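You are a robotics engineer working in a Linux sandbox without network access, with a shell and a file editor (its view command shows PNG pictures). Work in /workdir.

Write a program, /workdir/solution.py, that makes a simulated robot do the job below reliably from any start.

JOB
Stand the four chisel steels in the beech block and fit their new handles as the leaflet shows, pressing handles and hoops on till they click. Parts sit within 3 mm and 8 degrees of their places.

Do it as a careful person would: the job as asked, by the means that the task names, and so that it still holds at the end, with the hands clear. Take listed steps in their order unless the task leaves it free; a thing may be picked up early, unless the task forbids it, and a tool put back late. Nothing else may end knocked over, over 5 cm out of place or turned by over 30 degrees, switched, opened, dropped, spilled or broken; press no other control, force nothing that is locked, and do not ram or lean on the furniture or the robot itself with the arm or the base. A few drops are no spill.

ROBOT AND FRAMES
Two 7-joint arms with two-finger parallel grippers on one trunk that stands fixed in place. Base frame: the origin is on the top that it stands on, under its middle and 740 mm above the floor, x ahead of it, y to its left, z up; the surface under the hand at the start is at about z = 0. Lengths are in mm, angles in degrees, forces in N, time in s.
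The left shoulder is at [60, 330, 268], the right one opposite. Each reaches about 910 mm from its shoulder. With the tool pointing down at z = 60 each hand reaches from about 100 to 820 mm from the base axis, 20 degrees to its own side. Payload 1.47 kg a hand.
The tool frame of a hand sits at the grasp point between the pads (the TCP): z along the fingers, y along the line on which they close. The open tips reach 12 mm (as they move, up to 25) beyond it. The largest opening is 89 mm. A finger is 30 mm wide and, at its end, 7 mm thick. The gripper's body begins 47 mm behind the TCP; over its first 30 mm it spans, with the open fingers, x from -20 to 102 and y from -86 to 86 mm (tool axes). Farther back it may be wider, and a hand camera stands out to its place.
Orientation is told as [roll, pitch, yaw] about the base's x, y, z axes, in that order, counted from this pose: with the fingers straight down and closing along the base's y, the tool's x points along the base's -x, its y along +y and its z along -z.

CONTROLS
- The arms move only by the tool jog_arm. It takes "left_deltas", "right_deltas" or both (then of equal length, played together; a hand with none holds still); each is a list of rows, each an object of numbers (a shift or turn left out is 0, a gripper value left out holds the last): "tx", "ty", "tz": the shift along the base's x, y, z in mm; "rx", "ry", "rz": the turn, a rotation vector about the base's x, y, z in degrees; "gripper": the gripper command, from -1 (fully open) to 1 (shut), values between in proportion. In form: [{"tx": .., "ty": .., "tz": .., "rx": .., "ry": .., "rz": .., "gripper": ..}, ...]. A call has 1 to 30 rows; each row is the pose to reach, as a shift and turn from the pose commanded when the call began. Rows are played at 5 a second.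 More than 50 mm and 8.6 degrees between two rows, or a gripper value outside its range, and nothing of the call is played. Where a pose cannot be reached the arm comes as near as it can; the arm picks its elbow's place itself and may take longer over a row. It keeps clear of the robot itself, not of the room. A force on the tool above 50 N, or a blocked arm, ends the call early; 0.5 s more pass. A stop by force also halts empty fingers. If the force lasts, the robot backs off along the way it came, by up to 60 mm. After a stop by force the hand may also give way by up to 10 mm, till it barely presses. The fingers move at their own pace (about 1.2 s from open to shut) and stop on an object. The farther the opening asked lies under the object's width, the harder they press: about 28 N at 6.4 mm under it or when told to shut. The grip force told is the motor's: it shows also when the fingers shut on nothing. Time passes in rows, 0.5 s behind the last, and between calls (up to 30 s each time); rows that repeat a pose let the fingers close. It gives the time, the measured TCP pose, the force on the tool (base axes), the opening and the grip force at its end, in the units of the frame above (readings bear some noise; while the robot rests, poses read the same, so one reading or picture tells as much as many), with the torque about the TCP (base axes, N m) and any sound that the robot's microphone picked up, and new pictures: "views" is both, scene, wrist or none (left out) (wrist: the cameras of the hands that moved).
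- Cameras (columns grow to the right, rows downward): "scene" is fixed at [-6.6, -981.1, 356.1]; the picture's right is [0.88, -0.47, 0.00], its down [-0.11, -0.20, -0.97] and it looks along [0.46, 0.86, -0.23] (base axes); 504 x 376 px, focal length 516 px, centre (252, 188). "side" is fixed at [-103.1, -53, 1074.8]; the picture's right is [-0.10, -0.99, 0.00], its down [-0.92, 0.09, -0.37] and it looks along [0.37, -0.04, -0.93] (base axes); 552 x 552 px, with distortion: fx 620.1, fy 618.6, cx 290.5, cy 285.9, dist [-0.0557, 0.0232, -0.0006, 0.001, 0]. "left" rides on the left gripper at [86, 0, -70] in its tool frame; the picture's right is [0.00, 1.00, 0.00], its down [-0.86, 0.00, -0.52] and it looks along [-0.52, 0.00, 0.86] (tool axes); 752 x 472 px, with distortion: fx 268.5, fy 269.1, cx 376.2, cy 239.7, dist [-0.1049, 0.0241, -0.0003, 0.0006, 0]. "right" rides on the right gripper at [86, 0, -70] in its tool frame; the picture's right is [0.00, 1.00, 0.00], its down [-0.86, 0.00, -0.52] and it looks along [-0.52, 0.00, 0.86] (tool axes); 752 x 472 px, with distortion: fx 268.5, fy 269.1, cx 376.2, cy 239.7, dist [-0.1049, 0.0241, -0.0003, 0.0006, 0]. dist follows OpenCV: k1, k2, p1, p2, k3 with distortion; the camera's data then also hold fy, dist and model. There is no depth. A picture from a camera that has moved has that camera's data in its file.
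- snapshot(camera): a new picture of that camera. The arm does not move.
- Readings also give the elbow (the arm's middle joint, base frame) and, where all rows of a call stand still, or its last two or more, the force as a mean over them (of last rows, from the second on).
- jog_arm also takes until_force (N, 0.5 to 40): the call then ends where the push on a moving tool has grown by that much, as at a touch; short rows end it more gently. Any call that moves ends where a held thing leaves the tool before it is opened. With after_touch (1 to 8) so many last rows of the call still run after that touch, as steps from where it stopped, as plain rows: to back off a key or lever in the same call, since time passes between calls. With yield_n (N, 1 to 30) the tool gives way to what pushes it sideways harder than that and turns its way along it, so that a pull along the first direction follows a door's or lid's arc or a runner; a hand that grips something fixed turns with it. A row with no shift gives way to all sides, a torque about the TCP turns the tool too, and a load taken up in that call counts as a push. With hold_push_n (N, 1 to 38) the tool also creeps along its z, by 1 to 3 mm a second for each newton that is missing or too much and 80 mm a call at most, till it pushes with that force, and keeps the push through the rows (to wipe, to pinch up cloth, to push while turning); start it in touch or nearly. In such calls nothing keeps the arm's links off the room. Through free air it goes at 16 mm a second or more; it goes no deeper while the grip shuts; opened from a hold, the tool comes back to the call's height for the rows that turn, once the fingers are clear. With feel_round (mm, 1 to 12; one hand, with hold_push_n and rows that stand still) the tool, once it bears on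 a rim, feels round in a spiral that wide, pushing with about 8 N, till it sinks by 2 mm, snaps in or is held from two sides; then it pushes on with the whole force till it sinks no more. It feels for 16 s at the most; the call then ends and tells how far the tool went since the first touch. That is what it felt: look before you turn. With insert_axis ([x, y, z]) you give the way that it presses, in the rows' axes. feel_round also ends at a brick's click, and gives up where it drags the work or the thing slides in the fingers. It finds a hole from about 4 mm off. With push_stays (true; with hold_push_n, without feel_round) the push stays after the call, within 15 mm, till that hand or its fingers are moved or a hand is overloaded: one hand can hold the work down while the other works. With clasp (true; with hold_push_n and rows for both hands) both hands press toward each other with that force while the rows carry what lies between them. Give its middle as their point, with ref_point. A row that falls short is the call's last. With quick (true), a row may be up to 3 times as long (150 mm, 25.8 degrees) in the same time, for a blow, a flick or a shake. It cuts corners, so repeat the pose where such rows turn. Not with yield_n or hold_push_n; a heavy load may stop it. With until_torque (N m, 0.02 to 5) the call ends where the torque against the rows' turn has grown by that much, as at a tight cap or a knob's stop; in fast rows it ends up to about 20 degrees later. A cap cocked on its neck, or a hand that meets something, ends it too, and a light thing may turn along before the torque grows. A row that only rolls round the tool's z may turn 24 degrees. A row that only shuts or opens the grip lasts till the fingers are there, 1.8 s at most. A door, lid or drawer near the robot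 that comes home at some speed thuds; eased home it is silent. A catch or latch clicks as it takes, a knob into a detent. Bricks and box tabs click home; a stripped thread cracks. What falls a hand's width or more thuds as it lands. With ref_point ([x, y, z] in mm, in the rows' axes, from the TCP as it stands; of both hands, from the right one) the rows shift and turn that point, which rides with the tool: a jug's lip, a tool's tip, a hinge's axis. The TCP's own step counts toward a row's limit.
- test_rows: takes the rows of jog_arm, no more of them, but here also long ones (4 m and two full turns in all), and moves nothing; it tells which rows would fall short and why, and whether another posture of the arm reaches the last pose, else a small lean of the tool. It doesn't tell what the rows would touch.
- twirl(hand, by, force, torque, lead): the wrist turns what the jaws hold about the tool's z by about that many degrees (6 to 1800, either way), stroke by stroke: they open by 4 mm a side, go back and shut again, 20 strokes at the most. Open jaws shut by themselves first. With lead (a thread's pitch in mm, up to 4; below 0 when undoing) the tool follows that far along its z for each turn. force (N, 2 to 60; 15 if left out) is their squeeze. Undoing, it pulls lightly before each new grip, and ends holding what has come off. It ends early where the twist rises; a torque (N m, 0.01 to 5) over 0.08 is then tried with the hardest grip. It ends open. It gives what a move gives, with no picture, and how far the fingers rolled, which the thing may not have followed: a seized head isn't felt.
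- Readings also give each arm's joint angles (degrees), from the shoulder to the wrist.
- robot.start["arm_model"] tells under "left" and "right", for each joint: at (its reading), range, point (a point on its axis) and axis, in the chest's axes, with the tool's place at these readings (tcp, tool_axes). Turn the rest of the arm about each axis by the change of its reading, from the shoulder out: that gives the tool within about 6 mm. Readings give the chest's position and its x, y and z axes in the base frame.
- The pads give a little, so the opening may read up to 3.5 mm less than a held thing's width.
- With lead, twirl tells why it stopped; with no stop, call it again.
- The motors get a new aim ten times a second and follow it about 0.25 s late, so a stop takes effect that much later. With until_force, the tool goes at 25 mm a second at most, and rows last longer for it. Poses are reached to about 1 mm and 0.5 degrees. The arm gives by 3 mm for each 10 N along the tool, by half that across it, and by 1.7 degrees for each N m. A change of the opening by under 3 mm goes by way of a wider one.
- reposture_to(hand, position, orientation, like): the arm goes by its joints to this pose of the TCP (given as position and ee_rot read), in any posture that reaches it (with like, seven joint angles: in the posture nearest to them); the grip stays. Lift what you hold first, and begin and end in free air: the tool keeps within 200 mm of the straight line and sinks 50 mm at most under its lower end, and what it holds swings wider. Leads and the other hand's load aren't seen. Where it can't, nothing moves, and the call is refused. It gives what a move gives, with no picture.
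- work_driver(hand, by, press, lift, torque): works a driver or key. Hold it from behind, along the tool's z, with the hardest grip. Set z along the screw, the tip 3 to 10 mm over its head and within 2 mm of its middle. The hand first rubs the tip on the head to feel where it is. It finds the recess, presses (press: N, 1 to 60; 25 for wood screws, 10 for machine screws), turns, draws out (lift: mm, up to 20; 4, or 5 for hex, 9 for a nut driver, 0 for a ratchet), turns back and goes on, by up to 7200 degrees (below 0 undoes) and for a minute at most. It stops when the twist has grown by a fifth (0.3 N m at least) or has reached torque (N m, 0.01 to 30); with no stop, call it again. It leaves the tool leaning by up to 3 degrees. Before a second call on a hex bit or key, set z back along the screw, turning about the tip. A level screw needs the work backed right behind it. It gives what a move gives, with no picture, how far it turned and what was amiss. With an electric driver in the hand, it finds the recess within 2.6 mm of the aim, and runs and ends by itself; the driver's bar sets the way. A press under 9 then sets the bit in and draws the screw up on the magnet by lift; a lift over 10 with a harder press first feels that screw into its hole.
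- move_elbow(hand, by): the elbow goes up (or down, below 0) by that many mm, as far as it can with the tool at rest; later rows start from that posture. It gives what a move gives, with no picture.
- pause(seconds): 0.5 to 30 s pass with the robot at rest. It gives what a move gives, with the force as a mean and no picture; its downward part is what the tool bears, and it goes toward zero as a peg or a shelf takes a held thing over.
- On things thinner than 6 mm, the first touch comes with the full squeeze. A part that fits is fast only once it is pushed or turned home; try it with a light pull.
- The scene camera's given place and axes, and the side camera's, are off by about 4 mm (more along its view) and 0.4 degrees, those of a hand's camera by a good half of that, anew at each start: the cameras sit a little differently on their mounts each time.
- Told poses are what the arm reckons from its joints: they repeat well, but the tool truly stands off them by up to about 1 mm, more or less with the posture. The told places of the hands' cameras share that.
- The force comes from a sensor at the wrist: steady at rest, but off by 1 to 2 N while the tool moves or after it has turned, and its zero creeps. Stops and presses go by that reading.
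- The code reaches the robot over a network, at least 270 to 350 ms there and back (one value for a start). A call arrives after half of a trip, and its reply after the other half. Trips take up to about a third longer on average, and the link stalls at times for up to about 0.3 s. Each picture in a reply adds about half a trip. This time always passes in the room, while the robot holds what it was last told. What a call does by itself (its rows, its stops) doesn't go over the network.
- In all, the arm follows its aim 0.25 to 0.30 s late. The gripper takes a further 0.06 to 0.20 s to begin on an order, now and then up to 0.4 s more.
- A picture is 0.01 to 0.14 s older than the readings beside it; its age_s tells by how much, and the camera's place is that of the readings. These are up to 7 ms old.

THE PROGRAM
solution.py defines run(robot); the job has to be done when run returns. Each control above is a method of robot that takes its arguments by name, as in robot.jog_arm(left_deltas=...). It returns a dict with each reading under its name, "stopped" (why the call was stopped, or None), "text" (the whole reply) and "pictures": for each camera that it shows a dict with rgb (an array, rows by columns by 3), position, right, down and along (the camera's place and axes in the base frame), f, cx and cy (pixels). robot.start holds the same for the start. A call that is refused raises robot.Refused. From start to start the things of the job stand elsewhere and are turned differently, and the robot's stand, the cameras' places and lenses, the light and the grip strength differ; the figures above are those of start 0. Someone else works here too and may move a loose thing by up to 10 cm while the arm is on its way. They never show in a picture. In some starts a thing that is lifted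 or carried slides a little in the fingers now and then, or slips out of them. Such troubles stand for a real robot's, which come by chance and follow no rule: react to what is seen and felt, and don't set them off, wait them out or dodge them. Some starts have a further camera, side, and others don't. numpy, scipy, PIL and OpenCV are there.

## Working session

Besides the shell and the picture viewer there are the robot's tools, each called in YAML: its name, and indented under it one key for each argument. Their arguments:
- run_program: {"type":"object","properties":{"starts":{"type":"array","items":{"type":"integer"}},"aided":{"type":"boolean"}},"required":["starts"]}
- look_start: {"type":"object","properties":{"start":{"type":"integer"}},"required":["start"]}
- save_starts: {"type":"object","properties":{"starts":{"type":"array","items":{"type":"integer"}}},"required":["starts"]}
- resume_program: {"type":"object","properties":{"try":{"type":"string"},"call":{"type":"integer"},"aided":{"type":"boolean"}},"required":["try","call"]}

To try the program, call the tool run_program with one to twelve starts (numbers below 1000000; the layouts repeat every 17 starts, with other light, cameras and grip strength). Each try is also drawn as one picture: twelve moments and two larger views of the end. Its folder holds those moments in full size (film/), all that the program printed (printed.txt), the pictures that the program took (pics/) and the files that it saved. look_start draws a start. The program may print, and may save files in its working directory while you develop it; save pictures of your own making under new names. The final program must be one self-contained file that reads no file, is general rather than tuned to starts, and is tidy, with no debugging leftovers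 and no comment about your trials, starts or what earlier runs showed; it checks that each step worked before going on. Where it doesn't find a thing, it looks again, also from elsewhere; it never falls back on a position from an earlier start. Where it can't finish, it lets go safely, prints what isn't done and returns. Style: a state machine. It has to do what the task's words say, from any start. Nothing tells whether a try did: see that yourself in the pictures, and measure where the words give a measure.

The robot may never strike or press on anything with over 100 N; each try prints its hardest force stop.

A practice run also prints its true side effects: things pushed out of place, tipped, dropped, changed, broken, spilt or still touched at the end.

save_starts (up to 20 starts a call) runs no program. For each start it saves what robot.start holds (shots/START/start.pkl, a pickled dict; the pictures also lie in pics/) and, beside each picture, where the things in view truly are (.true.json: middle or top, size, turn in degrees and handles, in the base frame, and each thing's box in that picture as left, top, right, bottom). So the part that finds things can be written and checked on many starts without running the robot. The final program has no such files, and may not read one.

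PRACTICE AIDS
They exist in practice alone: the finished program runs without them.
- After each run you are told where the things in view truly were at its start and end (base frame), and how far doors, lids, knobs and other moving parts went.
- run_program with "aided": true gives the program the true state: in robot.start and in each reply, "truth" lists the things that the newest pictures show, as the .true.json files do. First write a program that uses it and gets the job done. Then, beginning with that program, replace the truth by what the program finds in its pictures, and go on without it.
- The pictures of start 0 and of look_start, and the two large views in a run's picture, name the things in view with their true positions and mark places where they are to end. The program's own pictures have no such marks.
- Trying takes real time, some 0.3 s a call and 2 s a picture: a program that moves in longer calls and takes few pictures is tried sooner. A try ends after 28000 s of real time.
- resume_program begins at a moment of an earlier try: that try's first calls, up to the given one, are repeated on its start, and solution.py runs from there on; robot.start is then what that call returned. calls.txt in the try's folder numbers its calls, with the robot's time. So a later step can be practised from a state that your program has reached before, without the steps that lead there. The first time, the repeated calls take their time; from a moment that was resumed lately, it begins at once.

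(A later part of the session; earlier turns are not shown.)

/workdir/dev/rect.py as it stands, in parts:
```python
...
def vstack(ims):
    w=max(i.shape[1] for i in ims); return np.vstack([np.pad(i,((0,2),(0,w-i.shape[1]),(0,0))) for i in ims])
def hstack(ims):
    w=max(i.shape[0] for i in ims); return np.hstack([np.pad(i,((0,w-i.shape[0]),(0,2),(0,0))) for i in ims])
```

```bash
cd /workdir; cat src/f_bench.py | cut -c1-200 | head -330
```

```text
# ---------------------------------------------------------------- the bench

class Relief:
    """Height map of what stands on the bench."""

    CELL, CORNER, SIZE = 2.0, np.array([-200.0, -900.0]), (500, 900)

    def __init__(self, points, ground=None):
        self.heights = np.zeros(self.SIZE, np.float32) if ground is None else ground.heights.copy()
        np.maximum.at(self.heights, self.cells(points), points[:, 2].astype(np.float32))
        self._widened = {0: self.heights}

    def cells(self, points):
        index = np.round((points[..., :2] - self.CORNER) / self.CELL).astype(int)
        return np.clip(index[..., 0], 0, self.SIZE[0] - 1), np.clip(index[..., 1], 0, self.SIZE[1] - 1)

    def height(self, points, margin=0):
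        """The greatest height within a margin round each point."""
        if margin not in self._widened:
            size = 2 * round(margin / self.CELL) + 1
            disc = cv2.getStructuringElement(cv2.MORPH_ELLIPSE, (size, size))
            self._widened[margin] = cv2.dilate(self.heights, disc if size > 3 else None)
        return self._widened[margin][self.cells(points)]

    def overlap(self, points, margin):
        """How far each set of points reaches below the tops of things within a margin; below 0 when clear."""
        return (self.height(points, margin) - points[..., 2]).max(-1, initial=-np.inf)

    def room(self, points, height):
        """How far each point is from anything that stands taller than a height."""
        open_ground = (self.heights <= height).astype(np.uint8)
        return self.CELL * cv2.distanceTransform(open_ground, cv2.DIST_L2, 5)[self.cells(points)]

    def bears(self, part):
        """Whether a part would stay as it is: sunk into nothing, with its middle over what it touches."""
        points = part.points[::3]
        touching = points[points[:, 2] < self.height(points, 4) + 2] - part.middle
        return (np.mean(points[:, 2] < self.height(points) - 2) < 0.06
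                and (touching @ circle(1, 0).T).max(0, initial=-np.inf).min() > -3)

    def hides(self, points, eye):
        sight = eye - points
        sight /= length(sight)[..., None]
        probes = points[..., None, :] + np.geomspace(4, 200, 26)[:, None] * sight[..., None, :]
        return ((self.height(probes) > probes[..., 2] + 3) & (probes[..., 2] < eye[..., None, 2])).any(-1)


def slab(xs, ys, height):
    points = np.stack(np.meshgrid(spaced(*xs, 1.4), spaced(*ys, 1.4), [height]), -1)
    return points.reshape(-1, 3)


def post(x, y, radius, height):
    points = slab((-radius, radius), (-radius, radius), height)
    return points[length(points[:, :2]) <= radius + 0.1] + (x, y, 0)


def robot_and_room():
    """The mast, the arms' feet and the back wall."""
    return np.vstack([post(0, 0, 52, 60), slab((-100, 80), (-31, 31), 110), slab((-100, 20), (-20, 20), 300),
                      slab((-150, -10), (-40, 40), 700), slab((725, 800), (-900, 900), 700)]
                     + [post(60, y, *size) for y in (330, -330) for size in ((67, 14), (50, 200))])


def leaflet(ys):
    """The leaning leaflet, from the middle of the block."""
    points = slab((205, 400), ys, 0.0)
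    points[:, 2] = np.minimum(8 + 1.65 * (points[:, 0] - 205), 265)
    return points


def board_fittings():
    """The board with its racks and pegs."""
    return np.vstack([slab((-120, 180), (-390, 390), BOARD_TOP),
                      slab((41, 69), (205, 345), RACK_TOP), slab((121, 149), (205, 345), RACK_TOP)]
                     + [post(x, y, 3, 22) for x, y in grid((-80, -18), (230, 300))]
                     + [post(x, y, 9.5, 18) for x, y in grid((-80, -18), (-230, -300))]
                     + [post(x, y, 3, 48) for x, y in grid((52, 132), (-240, -320))])


def block_top():
    return np.vstack([slab((-48, 48), (-158, 158), 18), slab((-32, 32), (-148, 148), BLOCK_TOP)])


def unknown_bench():
    """What may stand anywhere on the bench before it has been seen."""
    return np.vstack([slab((100, 725), (-620, 620), 170), leaflet((-420, 420)) + (270, 0, 0),
                      slab((600, 725), (-420, 420), 265)])


LIKELY, SURE, SHANK_ALLOWANCE = 0.38, 0.52, 0.05

# Brightness, red over green and green over blue of ash, boxwood, stained wood and walnut,
# which the leaflet puts on the steels from the narrowest to the broadest.
TINT = np.array([[1 / 6, 1, 0], [1 / 6, -1, 1], [1 / 6, 0, -1]])
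WOODS = np.array([[2.36, 0.13, 0.26], [2.19, 0.37, 0.46], [2.08, 0.58, 0.07], [2.03, 0.19, 0.12]])

TILE = 48
CLOTH_HUE, CLOTH_AREA, CLOTH_TOP = 0.3, 5000, 45


def tile_offsets(step):
    return grid(*[np.arange(0, TILE, step) - (TILE - step) / 2] * 2)


class Bench:
    """What is known of the block, the board, the loose parts and the chisels so far."""

    def __init__(self):
        self.room = Relief(robot_and_room())
        self.fixed = Relief(unknown_bench(), self.room)
        self.cloths = Relief(np.zeros((0, 3)))
        self.block = self.board = None
        self.parts, self.stacks, self.vanished = [], [[] for _ in SLOT_Y], []

    def relief(self, without=(), extra=()):
        points = [part.points for part in self.parts + list(extra) if part not in without]
        return Relief(np.vstack(points + [np.zeros((0, 3))]), self.fixed)

    def hazards(self):
        """The relief, with the missing parts wherever they could stand tall."""
        return self.relief(extra=[Part(part.kind, raised(part.pose, 25 * part.kind.is_steel)) for part in self.homes()])

    def loose(self):
        return [part for part in self.parts if not part.fitted]

    def missing(self):
        """How many parts of each kind have not been found."""
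        wanted = collections.Counter({HANDLE: 4, FERRULE: 4, **dict.fromkeys(STEELS[::-1], 1), HOOP: 4})
        return wanted - collections.Counter(part.kind for part in self.parts)

    def floor(self, points):
        local = placed(inverse(self.board), points)
        return BOARD_TOP * (np.abs(local[..., :2] - (30, 0)) < (150, 390)).all(-1)

    def slot(self, size, height=BLOCK_TOP):
        return self.block @ shift(0, SLOT_Y[size], height)

    def wanted(self, size):
        """The kind of part that a chisel needs next; None when it is whole."""
        return (build(size) + [None])[len(self.stacks[size])]

    def seat(self, size):
        """Where a chisel's next part belongs, from what has last been seen of its slot or its steel."""
        stack = self.stacks[size]
        return (stack[0].pose if stack else self.slot(size, SLOT_FOOT)) @ shift(z=self.wanted(size).seat)

    def occupant(self, size):
        """A loose part that rests on a chisel or over its slot, if there is one."""
        for part in self.loose():
            points = placed(inverse(self.slot(size)), part.points[::5])
            if ((length(points[:, :2]) < 18) & (points[:, 2] > 0)).any():
                return part
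        return None

    def fasten(self, part, size):
        """Count a part as the next one of a chisel."""
        part.pose = aligned(part.pose, self.seat(size)) if self.stacks[size] else part.pose
        part.fitted, part.size = True, size
        self.stacks[size].append(part)

    def mouths(self):
        """The tops of the racks' slots and of the block's free ones."""
        return ([self.board @ shift(x, y, RACK_TOP) for x, y in RACK_SLOTS]
                + [self.slot(size) for size in range(4) if not self.stacks[size]])

    def is_in_slot(self, part):
        """Whether a part is a steel that sticks in some slot, however deep."""
        mouths = placed(inverse(part.pose), origin(np.array(self.mouths())))
        return part.kind.is_steel and lean(part.pose) < 35 and (length(mouths - mouths.clip(0, 45 * UP)) < 12).any()

    def homes(self):
        """The missing parts as they would stand in the racks or on their seats."""
        if self.block is None:
            return []
        parts = [Part(kind, self.board @ shift(x, y, RACK_FOOT)) for kind, (x, y) in zip(STEELS, RACK_SLOTS)]
        parts += [Part(self.wanted(size), raised(self.seat(size), rise))
                  for rise in (0, 10) for size in range(4) if self.wanted(size)]
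        return [part for part in parts if part.kind in self.missing()]

    def settle(self, block, board):
        """Note where the block and the board are; the chisels go with the block."""
        for part in itertools.chain(*self.stacks):
            part.pose = block @ inverse(self.block) @ part.pose
        self.block, self.board = block, board
        self.fixed = Relief(np.vstack([placed(board, board_fittings()), placed(block, block_top())]), self.room)

    def find_block(self, views):
        """Find the block and the board, and calibrate the cameras on them; gives whether that worked."""
        offsets, best, block = tile_offsets(4), -1, None
        fields = {view: view.edge_field(3) for view in views}
        for x, y in grid(np.arange(200, 450, TILE), np.arange(-288, 289, TILE)):
            poses = shift(x, y) @ turn(z=spaced(-20, 20, 2.5))
            seeing = sorted(views, key=lambda view: -view.sees(placed(shift(x, y), grid([0], SLOT_Y, [70]))).sum())
            scores = sum(match(view, fields[view], BLOCK, poses, offsets) for view in seeing[:3])
            if scores.max() > best:
                best, (index, offset) = scores.max(), np.unravel_index(scores.argmax(), scores.shape)
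                block = shift(*offsets[offset]) @ poses[index]
        hidden = Relief(placed(block, block_top())).hides
        spread = [5, 5, 0.01, 0.001, 0.001, 2]
        block, score = refine(BLOCK, block, views, block, spread, hidden, 9)
        if score > LIKELY - 0.1:
            starts = [block] + [self.board] * (self.board is not None)
            self.settle(block, best_fit(BOARD, starts, views, block, spread, hidden, 9)[0])
            self.calibrate(views, [], 9)
            self.find_leaflet(fields)
        return score > LIKELY - 0.1

    def find_leaflet(self, fields):
        """Find where along the board's far edge the leaflet leans, given the pictures' edge fields."""
        places, offsets = self.board @ shift(0, np.arange(-240, 241, 24)), grid(range(-9, 10, 3), range(-12, 12, 3))
        poses = places @ shift(208, 0, 3) @ turn(y=30)
        scores = sum(match(view, field, LEAFLET, poses, offsets) for view, field in fields.items())
        index, offset = np.unravel_index(scores.argmax(), scores.shape)
        place = shift(*offsets[offset]) @ places[index]
        self.room = Relief(np.vstack([robot_and_room(), placed(place, leaflet((-220, 220)))]))
        self.settle(self.block, self.board)

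    def find_cloths(self, views):
        """Note where cloths lie: they show as yellow or green patches that are larger than any part."""
        xs, ys = np.arange(0, 700, 4), np.arange(-800, 801, 4)
        spots = grid(xs, ys, [10])
        weights = np.array([view.sees(spots) * ((view.eye - spots) @ UP / length(view.eye - spots)) ** 8 for view in views])
        hues = np.array([LOG_LEVELS[sample(view.rgb, view.project(spots))] @ (-1, 2, -1) for view in views])
        hue = (weights * hues).sum(0) / (weights.sum(0) + 1e-3)
        rings = Relief(np.vstack([0 * UP] + [part.points for part in self.parts if part.kind.is_ring]))
        coloured = (hue > np.median(hue) + CLOTH_HUE) & (rings.height(spots, 4) == 0)
        _, patches, sizes, _ = cv2.connectedComponentsWithStats(np.uint8(coloured).reshape(len(xs), -1))
        cloth = (patches > 0) & (16 * sizes[patches, cv2.CC_STAT_AREA] > CLOTH_AREA)
        inward = 4 * cv2.distanceTransform(np.uint8(cloth), cv2.DIST_L2, 5).ravel()
        self.cloths = Relief(np.c_[spots[:, :2], np.minimum(10 + inward, CLOTH_TOP) * (inward > 0)])

    def calibrate(self, views, parts, reach):
        """Fit the cameras' seats together with the block, the board and some parts that stand level."""
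        block, board, *poses = calibrate(views, [BLOCK, BOARD] + [part.kind.shape for part in parts],
                                         [self.block, self.board] + [part.pose for part in parts],
                                         self.fixed.hides, reach)
        self.settle(block, board)
        for part, pose in zip(parts, poses):
            part.pose = pose

    def is_in_place(self, views):
        """False where the block or the board should show in the pictures and doesn't."""
        hidden = self.relief().hides
        for shape, pose in ((BLOCK, self.block), (BOARD, self.board)):
            shown = sum(view.measure(shape, pose, 2, hidden)[-1].sum() for view in views)
            if shown > 400 and refine(shape, pose, views, pose, [1, 1, 0.3, 0.03, 0.03, 0.2], hidden, 3)[1] < LIKELY:
                return False
        return True

    def sight_slot(self, view, size):
        """Correct the block's pose from a close picture of a slot; gives whether it shows."""
        block, score = refine(BLOCK, self.block, [view], self.slot(size), [2, 2, 0.1, 0.02, 0.02, 0.7],
                              self.relief().hides, 5)
        if score > LIKELY:
            self.settle(block, self.board)
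        return score > LIKELY

    def sight_chisel(self, view, size):
        """See which way a chisel leans in its slot; gives whether it shows."""
        stack, pivot = self.stacks[size], self.slot(size)
        shape = Shape(*[(piece, lift + part.kind.seat) for part in stack[2:] or stack
                        for piece, lift in part.kind.shape.pieces])
        starts = pivot @ turn(y=np.arange(-2, 3)) @ shift(z=SLOT_FOOT - BLOCK_TOP)
        foot, score = best_fit(shape, starts, [view], pivot, [1.2, 1.2, 0.3, 1, 1, 2], self.relief(stack).hides, 5)
        if score > LIKELY - 0.05:
            for part in stack:
                part.pose = foot @ shift(z=part.kind.seat)
        return score > LIKELY - 0.05

    def tipping(self, size):
        """How far a chisel's top part stands off its slot's axis, across the row."""
        return placed(inverse(self.slot(size)), self.stacks[size][-1].middle[None])[0, 0]

    def best_views(self, part, views, relief, count=4):
        points = part.points[::29]
        shown = np.array([np.mean(view.sees(points) & ~relief.hides(points, view.eye)) for view in views])
        worth = shown * (shown > 0.3) * np.array([view.scale(part.middle) for view in views]) ** 2
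        return [views[index] for index in np.argsort(worth)[::-1][:count] if worth[index] > 0]

    def level_rest(self, kind, pose):
        """The level pose that a part is near, and axes and spreads for its errors there; None if it is far from level."""
        middle, tilt = Part(kind, pose).middle, lean(pose)
        along, floor = turn(z=heading(pose[:3, 2])) @ turn(y=tilt), self.fixed.height(middle)
        if kind.is_steel:
            foot = self.board[2, 3] + (RACK_FOOT if pose[2, 3] < (RACK_FOOT + SLOT_FOOT) / 2 else SLOT_FOOT)
            if tilt < 8 and abs(pose[2, 3] - foot) < 6:
                return shift(*middle[:2], foot) @ turn(z=heading(pose[:3, 0])), np.eye(4), [3, 3, 0.1, 1, 1, 3]
            if tilt > 45 and abs(pose[2, 1]) < 0.3:
                return shift(*origin(pose)) @ along, along, [3, 3, 3, 3, 3, 0.5]
        elif min(tilt, 180 - tilt) < (45 if kind.is_ring else 12) and abs(middle[2] - kind.height / 2 - floor) < 5:
            pose = shift(*middle[:2], floor + kind.height / 2) @ turn(y=180 * (tilt > 90)) @ shift(z=-kind.height / 2)
            return pose, np.eye(4), [3, 3, 0.1, 0.01, 0.01, 0.01]
        elif abs(tilt - kind.lying) < 12:
            pose = shift(*middle) @ along @ turn(y=kind.lying - tilt) @ shift(z=-kind.height / 2)
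            sunk = floor - placed(pose, kind.points)[:, 2].min()
            if abs(sunk) < 5:
                return raised(pose, sunk), along, [0.5, 3, 3, 5, 0.5, 0.01]
        return None

    def fit(self, part, views, relief, rivals=()):
        """Correct a loose part's pose from pictures, beginning with it and with any rival poses; gives its score."""
        kind, frame, fits = part.kind, shift(*part.middle), []
        for start in (part.pose, *rivals):
            spread = [4, 4, 4] + [12 if kind.is_ring else 8] * 3
            pose, score = refine(kind.shape, start, views, frame, spread, relief.hides)
            fits.append((score - (0.05 if relief.bears(Part(kind, pose)) else 0.12), score, pose))
            if len(fits) == 1 and score < LIKELY - 0.15:
                break
            for pose, axes, spread in filter(None, (self.level_rest(kind, start), self.level_rest(kind, pose))):
                pose, score = refine(kind.shape, pose, views, frame @ axes, spread, relief.hides, 3)
                fits.append((score + 0.02, score + 0.02, pose))
        _, part.score, part.pose = max(fits, key=lambda fit: fit[0])
        if kind.is_steel:
            shank = refine(Shape(SHANK), part.pose, views, part.pose, [0.2] * 6, relief.hides, 1)[1]
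            part.score = min(part.score, shank + SHANK_ALLOWANCE)
        elif 1 < lean(part.pose) < 179:
            part.pose = shift(*origin(part.pose)) @ turn(z=heading(part.pose[:3, 2])) @ turn(y=lean(part.pose))
        return part.score

    def confirm(self, part, views):
        """Whether the pictures show a part about where it was; if so, its pose is brought up to date."""
        relief, seen = self.relief([part]), Part(part.kind, part.pose)
        views = self.best_views(part, views, relief)
        if views and self.fit(seen, views, relief) > LIKELY - 0.15 and length(seen.middle - part.middle) > 3:
            self.fit(seen, views, relief)
        if seen.score > LIKELY:
            part.pose, part.score = seen.pose, seen.score
```

```bash
cd /workdir; sed -n 1,170p src/g_mover.py; sed -n 1,3p runs/040_start197/calls.txt | cut -c1-300; ls runs/040_start197/pics | grep png | tr '\n' ' ' | cut -c1-1500
```

```text
# ---------------------------------------------------------------- moving

CARRYING_HEIGHT, TRAVEL_HEIGHT, TRAVEL_MARGIN = 150, 205, 18


def upper_hull(heights):
    """The lowest concave curve that passes over evenly spaced heights."""
    heights = heights.copy()
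    for first in range(len(heights) - 2):
        slope = ((heights[first + 1:] - heights[first]) / np.arange(1, len(heights) - first)).max()
        heights[first + 1] = heights[first] + slope
    return heights


def between(first, second, step=45.0, angle=8.0):
    """Poses along the straight way from one pose (left out) to another."""
    offset, vector = origin(second) - origin(first), rotation_vector(second @ inverse(first))
    count = max(1, int(np.ceil(max(length(offset) / step, length(vector) / angle))))
    share = np.arange(1, count + 1)[:, None] / count
    return shift(*(share * offset + origin(first)).T) @ turn(*(share * vector).T) @ shift(*-origin(first)) @ first


class Mover:
    """Drives the robot and keeps the arms' readings up to date."""

    def __init__(self, robot):
        self.robot = robot
        self.arms = [Arm(name, robot.start) for name in ("left", "right")]
        for arm, other in itertools.permutations(self.arms):
            arm.obstacles += other.parked_rods()
        self.clicks = 0

    def call(self, control, **arguments):
        try:
            reply = getattr(self.robot, control)(**arguments)
        except self.robot.Refused as refusal:
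            raise Setback(f"{control} was refused: {refusal}") from refusal
        for arm in self.arms:
            arm.read(reply)
        self.clicks += "snap" in reply["text"]
        return reply

    @staticmethod
    def rows(start, poses, opening=None):
        turns = rotation_vector(poses @ inverse(start))
        for before, vector in zip(turns, turns[1:]):
            if length(vector - before) > 180:
                vector *= 1 - 360 / length(vector)
        steps = np.c_[origin(poses) - origin(start), turns]
        grip = {} if opening is None else {"gripper": float(np.clip(1 - opening / 44.5, -1, 1))}
        return [dict(zip(("tx", "ty", "tz", "rx", "ry", "rz"), step), **grip) for step in steps.tolist()]

    def jog(self, arm, poses, opening=None, **options):
        """One call along a few poses; gives the reply, also where it ended early."""
        return self.call("jog_arm", **{arm.name + "_deltas": self.rows(arm.tool, poses, opening)}, **options)

    def rehearse(self, arm, poses):
        """Make sure, without moving, that an arm can follow some poses; else the last one is shunned."""
        some = poses[np.unique(np.linspace(len(poses) - 1, 0, 30).astype(int))]
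        try:
            verdict = self.robot.test_rows(**{arm.name + "_deltas": self.rows(arm.tool, some)})["text"]
        except self.robot.Refused as refusal:
            verdict = f"it would fall short: {refusal}"
        if "fall short" in verdict:
            arm.shunned.append(poses[-1])
            raise OutOfReach(f"the {arm.name} arm can't get there")

    def follow(self, arm, poses, opening=None, look=False):
        """Go through free air along any number of poses; with look, gives a view from the last."""
        poses = np.concatenate([poses, poses[[-1, -1]]])
        for first in range(0, len(poses), 30):
            batch = poses[first:first + 30]
            reply = self.jog(arm, batch, opening, views="wrist" if look and first + 30 >= len(poses) else "none")
            if reply["stopped"]:
                raise Setback(f"the {arm.name} arm was stopped: {reply['stopped']}")
            miss = inverse(batch[-1]) @ arm.tool
            if "out of reach" in reply["text"] and (length(origin(miss)) > 4 or length(rotation_vector(miss)) > 2):
                arm.shunned.append(poses[-1])
                raise OutOfReach(f"the {arm.name} arm fell short of its goal")
        return View(reply["pictures"][arm.name], arm) if look else None

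    def slide(self, arm, goal, opening=None, look=False, step=30.0):
        return self.follow(arm, between(arm.tool, goal, step), opening, look)

    def lift(self, arm, height, step):
        """Go straight up; where the arm is too folded or too stretched for that, slant toward the middle of its reach."""
        polar = arm.polar(raised(arm.tool, height)[None], arm.joints[6])
        try:
            self.slide(arm, arm.tools_at(polar)[0], step=step)
        except OutOfReach:
            polar[0, 1] += np.clip(400 - polar[0, 1], -height / 2, height / 2)
            self.slide(arm, arm.tools_at(polar)[0], step=step)

    def grip(self, arm, opening):
        reply = self.jog(arm, np.array([arm.tool] * 3), opening, views="none")
        if reply["stopped"]:
            raise Setback(f"the {arm.name} fingers were stopped: {reply['stopped']}")

    def press(self, arm, goal, force):
        """Go slowly to a pose, or until the push has grown by a force; gives the way that is left."""
        poses = between(arm.tool, goal, max(2.5, length(origin(goal) - origin(arm.tool)) / 27))
        self.jog(arm, np.concatenate([poses, poses[-1:]]), until_force=force, views="none")
        return length(origin(goal) - origin(arm.tool))

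    def route(self, arm, goal, relief):
        """Poses that lead up, over what is in the way (even if the load should swing down), and down to the goal."""
        start, end = arm.polar(arm.tool[None], arm.joints[6])[0], arm.polar(goal[None])[0]
        share = np.linspace(0, 1, 41)
        hand = np.vstack([points[::3] for points in hand_points(89)] + [arm.load[::9]])
        dangling = -length(arm.load).max(initial=0) * UP
        far = length(origin(goal) - origin(arm.tool)) > 150
        lowest = far * (CARRYING_HEIGHT if len(arm.load) else TRAVEL_HEIGHT)
        for bulge in (0, 40, -40, 90, -90, 160):
            polar = start + share[:, None] * (end - start)
            polar[:, 1] += bulge * np.sin(np.pi * share)
            tools = arm.tools_at(polar)
            points = np.concatenate([placed(tools, hand), origin(tools)[:, None] + dangling], 1)
            needed = polar[:, 2] + relief.overlap(points, TRAVEL_MARGIN) + 14
            polar[:, 2] = upper_hull(np.maximum(polar[:, 2], np.maximum(needed, lowest)))
            tools = arm.tools_at(polar)
            joints, strain = arm.postures(tools[4:-4:2], arm.joints[6] * (1 - share[4:-4:2]))
            if np.isfinite(strain).all() and (relief.overlap(arm.link_points(joints), 12) < -9).all():
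                steps = np.maximum(length(np.diff(origin(tools), axis=0)) / 44,
                                   length(rotation_vector(tools[1:] @ inverse(tools[:-1]))) / 7.5)
                spent = np.r_[0, np.cumsum(steps + 1e-6)]
                stops = spaced(0, spent[-1], 1)[1:]
                across = arm.tools_at(np.stack([np.interp(stops, spent, column) for column in polar.T], 1))
                up = [between(arm.tool, tools[0]), tools[:1]] if polar[0, 2] > start[2] + 1 else []
                down = [tools[-1:], between(tools[-1], goal, 30)] if polar[-1, 2] > end[2] + 1 else []
                return np.concatenate(up + [across] + down)
        arm.shunned.append(goal)
        raise OutOfReach(f"no way found for the {arm.name} arm")

    def travel(self, arm, goal, relief, opening=None, look=False):
        """Bring one arm to a pose, with the other one out of the way."""
        for other in self.arms:
            if other is not arm or arm.is_twisted:
                self.park(other, relief)
        way = self.route(arm, goal, relief)
        self.rehearse(arm, way)
        view = self.follow(arm, way, opening, look)
        if arm.is_twisted:
            arm.shunned.append(goal)
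            raise OutOfReach(f"the {arm.name} wrist has flipped over")
        self.lift_elbow(arm)
        return view

    def lift_elbow(self, arm):
        """Bring a sagging elbow up to where the planner reckons with it."""
        planned, strain = arm.postures(arm.tool[None], arm.joints[6])
        elbows = arm.forward(np.array([planned[0], arm.joints]))[1][:, 3, 2]
        if np.isfinite(strain[0]) and elbows[0] - elbows[1] > 12:
            self.call("move_elbow", hand=arm.name, by=float(elbows[0] - elbows[1]))

    def park(self, arm, relief):
        """Bring an arm to its side, in the posture that leaves the other one most room."""
        way = origin(arm.parked) - origin(arm.tool)
        if arm.is_twisted:
            self.jog(arm, between(arm.tool, raised(arm.tool, max(way[2], 0) + 40)), views="none")
        elif length(way) > 20:
            self.follow(arm, self.route(arm, arm.parked, relief))
        else:
            return
        angles = Rotation.from_matrix((arm.parked @ POINTING_DOWN)[:3, :3]).as_euler("xyz", degrees=True)
        self.call("reposture_to", hand=arm.name, position=origin(arm.parked).tolist(),
                  orientation=angles.tolist(), like=arm.parked_joints.tolist())
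1 5.8 s jog_arm
2 9.2 s reposture_to
3 9.5 s test_rows
000_left.png 000_right.png 000_scene.png 000_side.png 005_left.png 008_left.png 010_left.png 014_left.png 018_left.png 022_left.png 024_left.png 030_right.png 033_right.png 035_right.png 038_right.png 040_right.png 044_right.png 047_right.png 052_left.png 056_left.png 065_left.png 068_left.png 073_left.png 075_left.png 079_left.png 087_left.png 093_left.png 096_left.png 099_left.png 108_left.png 114_left.png 116_left.png 118_left.png 122_left.png 132_left.png 134_left.png 137_left.png 139_left.png 141_left.png 144_left.png 147_left.png 155_left.png 164_right.png 167_right.png 170_right.png 179_right.png 183_right.png 186_right.png 187_right.png 188_right.png 195_right.png 204_right.png 213_right.png 221_right.png 223_right.png 229_right.png 238_right.png 240_right.png 241_right.png 242_right.png 249_right.png 258_right.png 269_left.png 272_left.png 274_left.png 276_left.png 278_left.png 282_left.png 284_left.png 288_right.png 290_right.png 292_right.png 294_right.png 297_right.png 300_right.png 302_right.png 304_right.png 306_right.png 309_right.png 319_right.png 325_right.png 330_left.png 333_left.png 340_right.png 348_right.png 353_right.png 357_left.png 360_left.png 363_left.png 370_left.png 375_left.png 380_right.png 383_right.png 389_left.png 398_left.png 403_left.png 405_left.png 407_left.png 409_left.png 412_left.png 420_left.png 427_left.png 430_left.png 436_right.png 445_right.png 450_right.png 452_right.png 455_right.png 463_right.png 471_right.png 474_right.png 481
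```

```bash
cd /workdir; python - <<'E'
import cv2, numpy as np
names="183_right 186_right 187_right 188_right 195_right 204_right 213_right 221_right 229_right 238_right 242_right 249_right".split()
tiles=[]
for n in names:
    im=cv2.imread(f'runs/040_start197/pics/{n}.png')[60:420,196:556]
    im=im.copy(); cv2.putText(im,n,(2,14),0,0.5,(0,255,255),1); tiles.append(im)
cv2.imwrite('/tmp/m.png',np.vstack([np.hstack(tiles[i:i+4]) for i in range(0,len(tiles),4)]))
E
```

```text
(no output)
```

View /tmp/m.png

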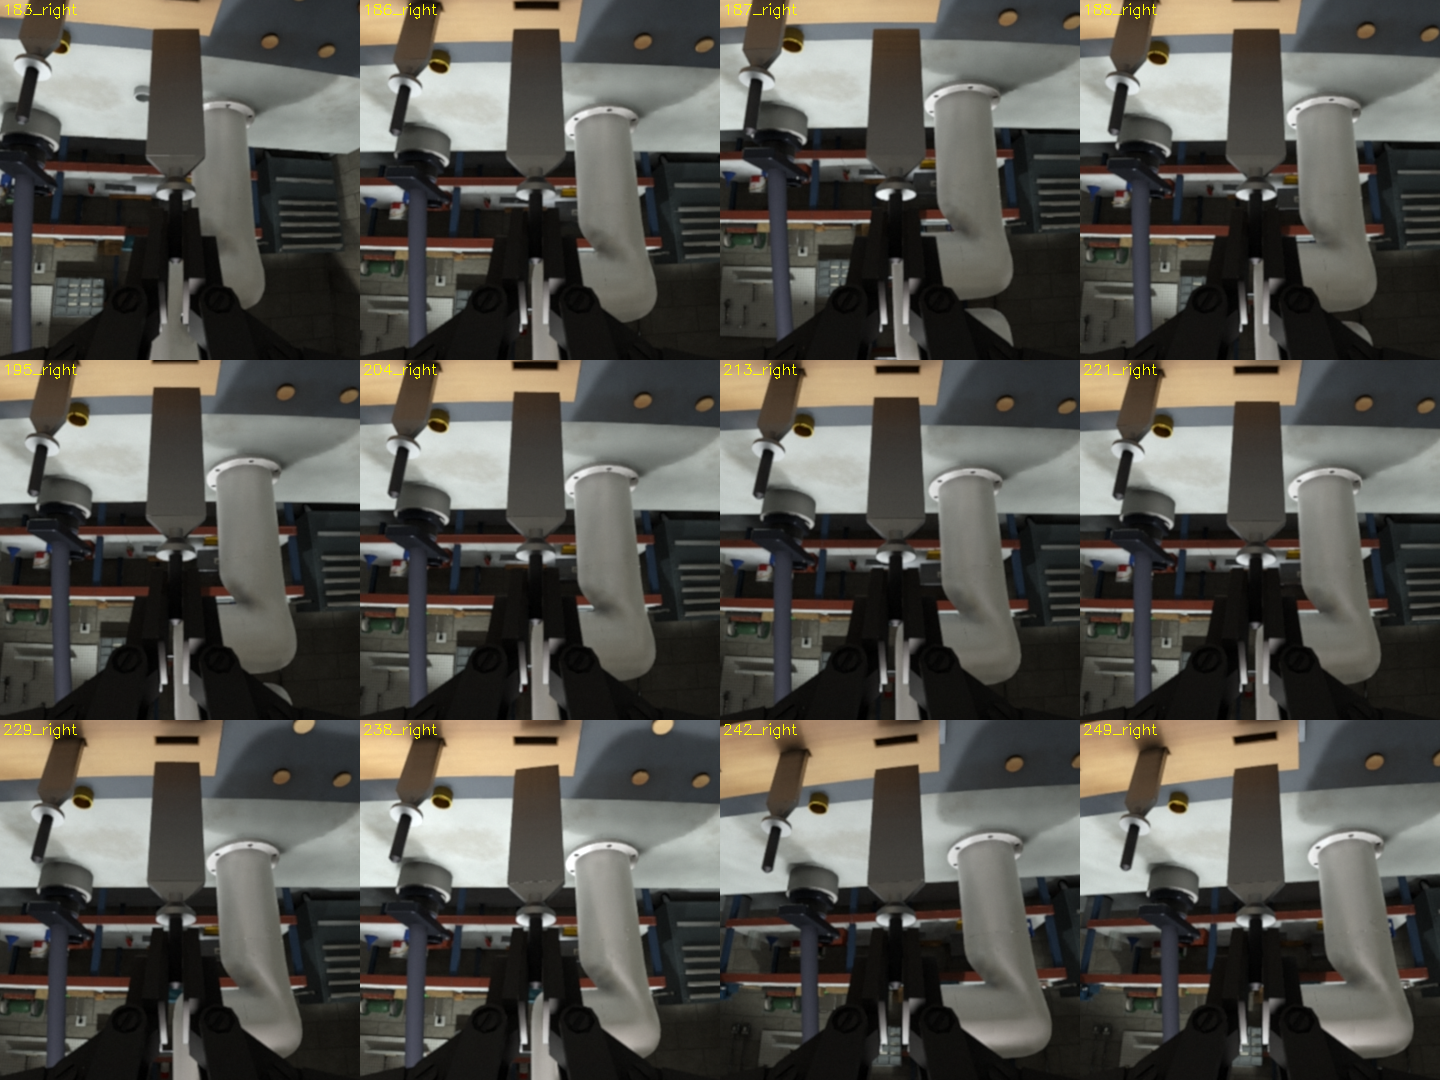

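```bash
cd /workdir; sed -n 330,545p src/f_bench.py
```

```text
            part.pose, part.score = seen.pose, seen.score
        return seen.score > LIKELY

    def orient(self, part, views):
        """Add what close pictures tell of which way round a part is to what is known of that."""
        relief, rival = self.relief([part]), Part(part.kind, part.turned_over())
        self.fit(rival, views, relief)
        part.conviction = part.conviction / 2 + part.merit(views, relief.hides) - rival.merit(views, relief.hides)
        if part.conviction < 0:
            part.pose = rival.pose if rival.score > LIKELY else part.turned_over()
            part.conviction *= -1

    def shows(self, part, views):
        """False where a part should show in the pictures and doesn't."""
        relief = self.relief([part])
        views = self.best_views(part, views, relief)
        spread = [1.5, 1.5, 1.5, 2, 2, 2]
        return not views or refine(part.kind.shape, part.pose, views, shift(*part.middle), spread,
                                   relief.hides, 3)[1] > LIKELY - 0.08

    def review(self, views, area, aloft):
        """Forget the loose parts of an area that are gone, and look there for all that are missing."""
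        for part in self.loose():
            inside = ((area[:, 0] < part.middle[:2]) & (part.middle[:2] < area[:, 1])).all()
            doubtful = part.failures and part.score < SURE
            if inside and (doubtful or not self.shows(part, views) and not self.confirm(part, views)):
                self.parts.remove(part)
        if self.missing():
            Search(self, views, area).run(aloft)
        self.sort_handles()

    def sort_handles(self):
        """Tell by their colours which chisel each loose handle belongs on."""
        handles = [part for part in self.parts if part.kind is HANDLE]

        def misfit(sizes):
            errors = np.array([part.colour for part in handles]) @ TINT - WOODS[list(sizes)]
            against = sum(100 * (part.fitted and part.size != size) + 0.07 * part.refusals[size]
                          for part, size in zip(handles, sizes))
            return np.square(errors - errors.sum(0) / (len(handles) + 2)).sum() + against

        if handles:
            for part, size in zip(handles, min(itertools.permutations(range(4), len(handles)), key=misfit)):
                part.size = size


def distinct(parts, distance, angle=180):
    """The parts by falling score, without those that lie near a better one and lean like it."""
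    parts = sorted(parts, key=lambda part: -part.score)
    middles, leans = np.array([part.middle for part in parts]), np.array([lean(part.pose) for part in parts])
    kept = []
    for index, middle in enumerate(middles):
        if ((length(middles[kept] - middle) > distance) | (np.abs(leans[kept] - leans[index]) > angle)).all():
            kept.append(index)
    return [parts[index] for index in kept]


class Search:
    """A search for the missing parts through some pictures of an area, tile by tile."""

    def __init__(self, bench, views, area):
        self.bench, self.views = bench, views
        self.axes = [np.arange(low, high + TILE, TILE) for low, high in area]
        self.tiles = grid(*self.axes)
        self.relief, self.fields = bench.relief(), {}

    def run(self, aloft):
        """Look in the racks and on the seats, then on the ground, and with aloft also on and against other things."""
        bench = self.bench
        for shape, pose in [(BLOCK, bench.block), (BOARD, bench.board)]:
            self.explain(shape, pose)
        for part in bench.parts:
            self.explain(part.kind.shape, part.pose)
        for part in bench.homes():
            home = part.middle
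            if self.is_there(part, 1) and length(part.middle - home) < 9:
                self.add(part)
        self.read_edges()
        glances = [self.glance(tile, 8) for tile in self.tiles]
        edges, warmth = (self.smoothed([glance[item] for glance in glances], size) for item, size in ((2, 13), (3, 5)))
        for kind, count in bench.missing().items():
            self.read_edges()
            cells = grid(range(16), range(16)).sum(1) % (1 if kind.is_ring else 2) == 0
            promising = cells & (edges > (0.11 if kind.is_steel else 0.2)) & kind.has_warmth(warmth)
            found = self.best_of([hit for tile, glance, spots in zip(self.tiles, glances, promising) if spots.any()
                                  for hit in self.scan(kind, self.rests(tile, kind.level, 0, BOARD_TOP), glance, spots)],
                                 count, [])
            if aloft and sum(part.score > SURE for part in found) < count:
                hits = [hit for mouth in bench.mouths() if kind.is_steel for hit in self.scan_slot(kind, mouth)]
                found = self.best_of(hits + [hit for tile in self.tiles for hit in self.scan_aloft(kind, tile, cells)],
                                     count, found)
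            for part in distinct(found, 9):
                self.add(part)
        for view in self.views:
            view.unexplained[:] = 1

    def explain(self, shape, pose):
        for view in self.views:
            view.explain(shape, pose, self.bench.fixed.hides)

    def read_edges(self):
        self.relief = self.bench.relief()
        for view in self.views:
            self.fields[view] = view.edge_field(1.5)

    def add(self, part):
        if part.kind in self.bench.missing() and not any(part.meets(other) for other in self.bench.loose()):
            self.bench.parts.append(part)
            self.explain(part.kind.shape, part.pose)

    def glance(self, tile, height):
        """The views that show a tile best at some height, their weights, and the edges and warmth they show there."""
        fixed = self.bench.fixed
        spots = np.c_[tile + tile_offsets(3), np.zeros(256)]
        spots[:, 2] = np.maximum(self.bench.floor(spots) + height, fixed.height(spots) + 8)
        weights = np.array([view.sees(spots) * (300 / length(spots - view.eye)) ** 4 for view in self.views])
        order = np.argsort(-weights.mean(1))[:6]
        weights = np.array([weights[index] * ~fixed.hides(spots, self.views[index].eye) for index in order])
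        best = np.argsort(-weights.mean(1))[:4]
        views, weights = [self.views[index] for index in order[best]], weights[best]
        weights *= (spots[:, 2] < height + 45) / (weights.sum(0) + 0.1)
        edges, warmth = 0, 0
        for view, weight in zip(views, weights):
            pixels = view.project(spots)
            levels = LOG_LEVELS[sample(view.rgb, pixels)]
            edges += weight * length(sample(self.fields[view], pixels))
            warmth += weight * (levels[:, 0] - levels[:, 2])
        return views, weights, edges, warmth

    def smoothed(self, values, size):
        """Values of the cells of all tiles, each averaged with its neighbours."""
        rows, columns = map(len, self.axes)
        image = np.reshape(values, (rows, columns, 16, 16)).swapaxes(1, 2).reshape(16 * rows, 16 * columns)
        return cv2.blur(image, (size, size)).reshape(rows, 16, columns, 16).swapaxes(1, 2).reshape(-1, 256)

    def rests(self, tile, attitudes, *floors):
        """Those attitudes, set on some floors, in which a part would be borne at two places somewhere on a tile."""
        lifts = shift(*tile, floors)[:, None]
        poses, undersides = (lifts @ attitudes[0]).reshape(-1, 4, 4), placed(lifts, attitudes[1])
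        points = undersides.reshape(len(poses), 1, -1, 3) + np.c_[tile_offsets(12), np.zeros(16)][:, None]
        touch = points[..., 2] < self.relief.height(points, 6) + 5
        buried = (points[..., 2] < self.relief.height(points) - 8).sum(-1) > 2
        span = np.where(touch.any(-1), 11 - touch.argmax(-1) - touch[..., ::-1].argmax(-1), 0)
        return poses[((span > 3) & ~buried).any(1)]

    def scan(self, kind, poses, glance, cells):
        """The best matches of a kind, at some poses, in some cells of a tile."""
        offsets = tile_offsets(3)[cells]
        scores = np.zeros((len(poses), len(offsets)))
        for view, weight in zip(glance[0], glance[1][:, cells]):
            if weight.max() > 0.12 and len(poses):
                scores += weight * match(view, self.fields[view], kind.shape, poses, offsets)
        hits = []
        for group in (lean(poses) < 1, lean(poses) > 1):
            if group.any():
                alike = scores * group[:, None]
                hits += [Part(kind, shift(*offsets[cell]) @ poses[alike[:, cell].argmax()], alike[:, cell].max())
                         for cell in np.argsort(-alike.max(0))[:24]]
        return distinct(hits, 9, 30)

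    def scan_aloft(self, kind, tile, cells):
        """The best matches of a kind on top of the block or a rack, or leaning on anything, in a tile."""
        poses = np.concatenate([self.rests(tile, kind.level, RACK_TOP, BLOCK_TOP),
                                self.rests(tile, kind.leaning, self.bench.floor(np.r_[tile, 0][None])[0])])
        return self.scan(kind, poses, self.glance(tile, 35), cells) if len(poses) else []

    def scan_slot(self, kind, mouth):
        """The best matches of a steel that has dropped into a slot and stuck there, high and aslant."""
        along, across, depth = grid(range(-28, 29, 2), range(-16, 17, 2), range(2, 41, 3)).T
        poses = (mouth @ turn(along, across) @ shift(z=-depth))[np.hypot(along, 2 * across) * depth < 400]
        views = self.bench.best_views(Part(kind, mouth), self.views, self.relief)
        if not views:
            return []
        offsets = grid([0], range(-8, 9, 2))
        scores = np.mean([match(view, self.fields[view], kind.shape, poses, offsets) for view in views], axis=0)
        return [Part(kind, shift(*offsets[scores[index].argmax()]) @ poses[index], scores[index].max())
                for index in np.argsort(-scores.max(1))[:20]]

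    def could_rest(self, part, slack):
        """Whether a part lies on something or sticks in a slot, neither in the air nor deep in the bench's fittings."""
        if self.bench.is_in_slot(part):
            return True
        points, fixed = part.points[::5], self.bench.fixed
        buried = np.mean(points[:, 2] < fixed.height(points) - slack) > 0.15
        return self.relief.overlap(points, 0) > -slack and not buried and part.middle[2] > fixed.height(part.middle) - slack

    def is_there(self, part, least_views):
        """Fit a part closely, and tell whether its outline and its colour are right."""
        seeing = self.bench.best_views(part, self.views, self.relief)
        rolls = [45, -45] * (not part.upright)
        rivals = [part.pose @ turn(z=roll) for roll in rolls] if part.kind.is_steel else [part.turned_over()]
        sunk = (self.bench.floor(part.points) - part.points[:, 2]).max()
        rivals += [raised(part.pose, min(sunk, 6))] * bool(sunk > 2)
        if len(seeing) < least_views or self.bench.fit(part, seeing, self.relief, rivals) < LIKELY:
            return False
        part.read_colour(seeing, self.relief.hides)
        return part.kind.has_warmth(part.colour[0] - part.colour[2]) or part.kind.is_steel and part.upright

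    def is_mirage(self, part):
        """Whether a faint match lies where others have already failed to bear a closer look."""
        return part.score < SURE and sum(length(other.middle - part.middle) < 20 for other in self.bench.vanished) > 1

    def best_of(self, hits, count, found):
        """The parts found so far and those among the likeliest hits, until there are enough sure ones."""
        tries = 0
        for part in distinct(hits, 9, 30):
            sure = [other for other in found if other.score > SURE]
            if tries == 44 or len(sure) >= count:
                break
            if self.could_rest(part, 8) and not any(part.meets(other) for other in self.bench.parts + sure):
                tries += 1
                if self.is_there(part, 2) and self.could_rest(part, 5) and not self.is_mirage(part):
                    found = distinct(found + [part], 9)
        return found
```

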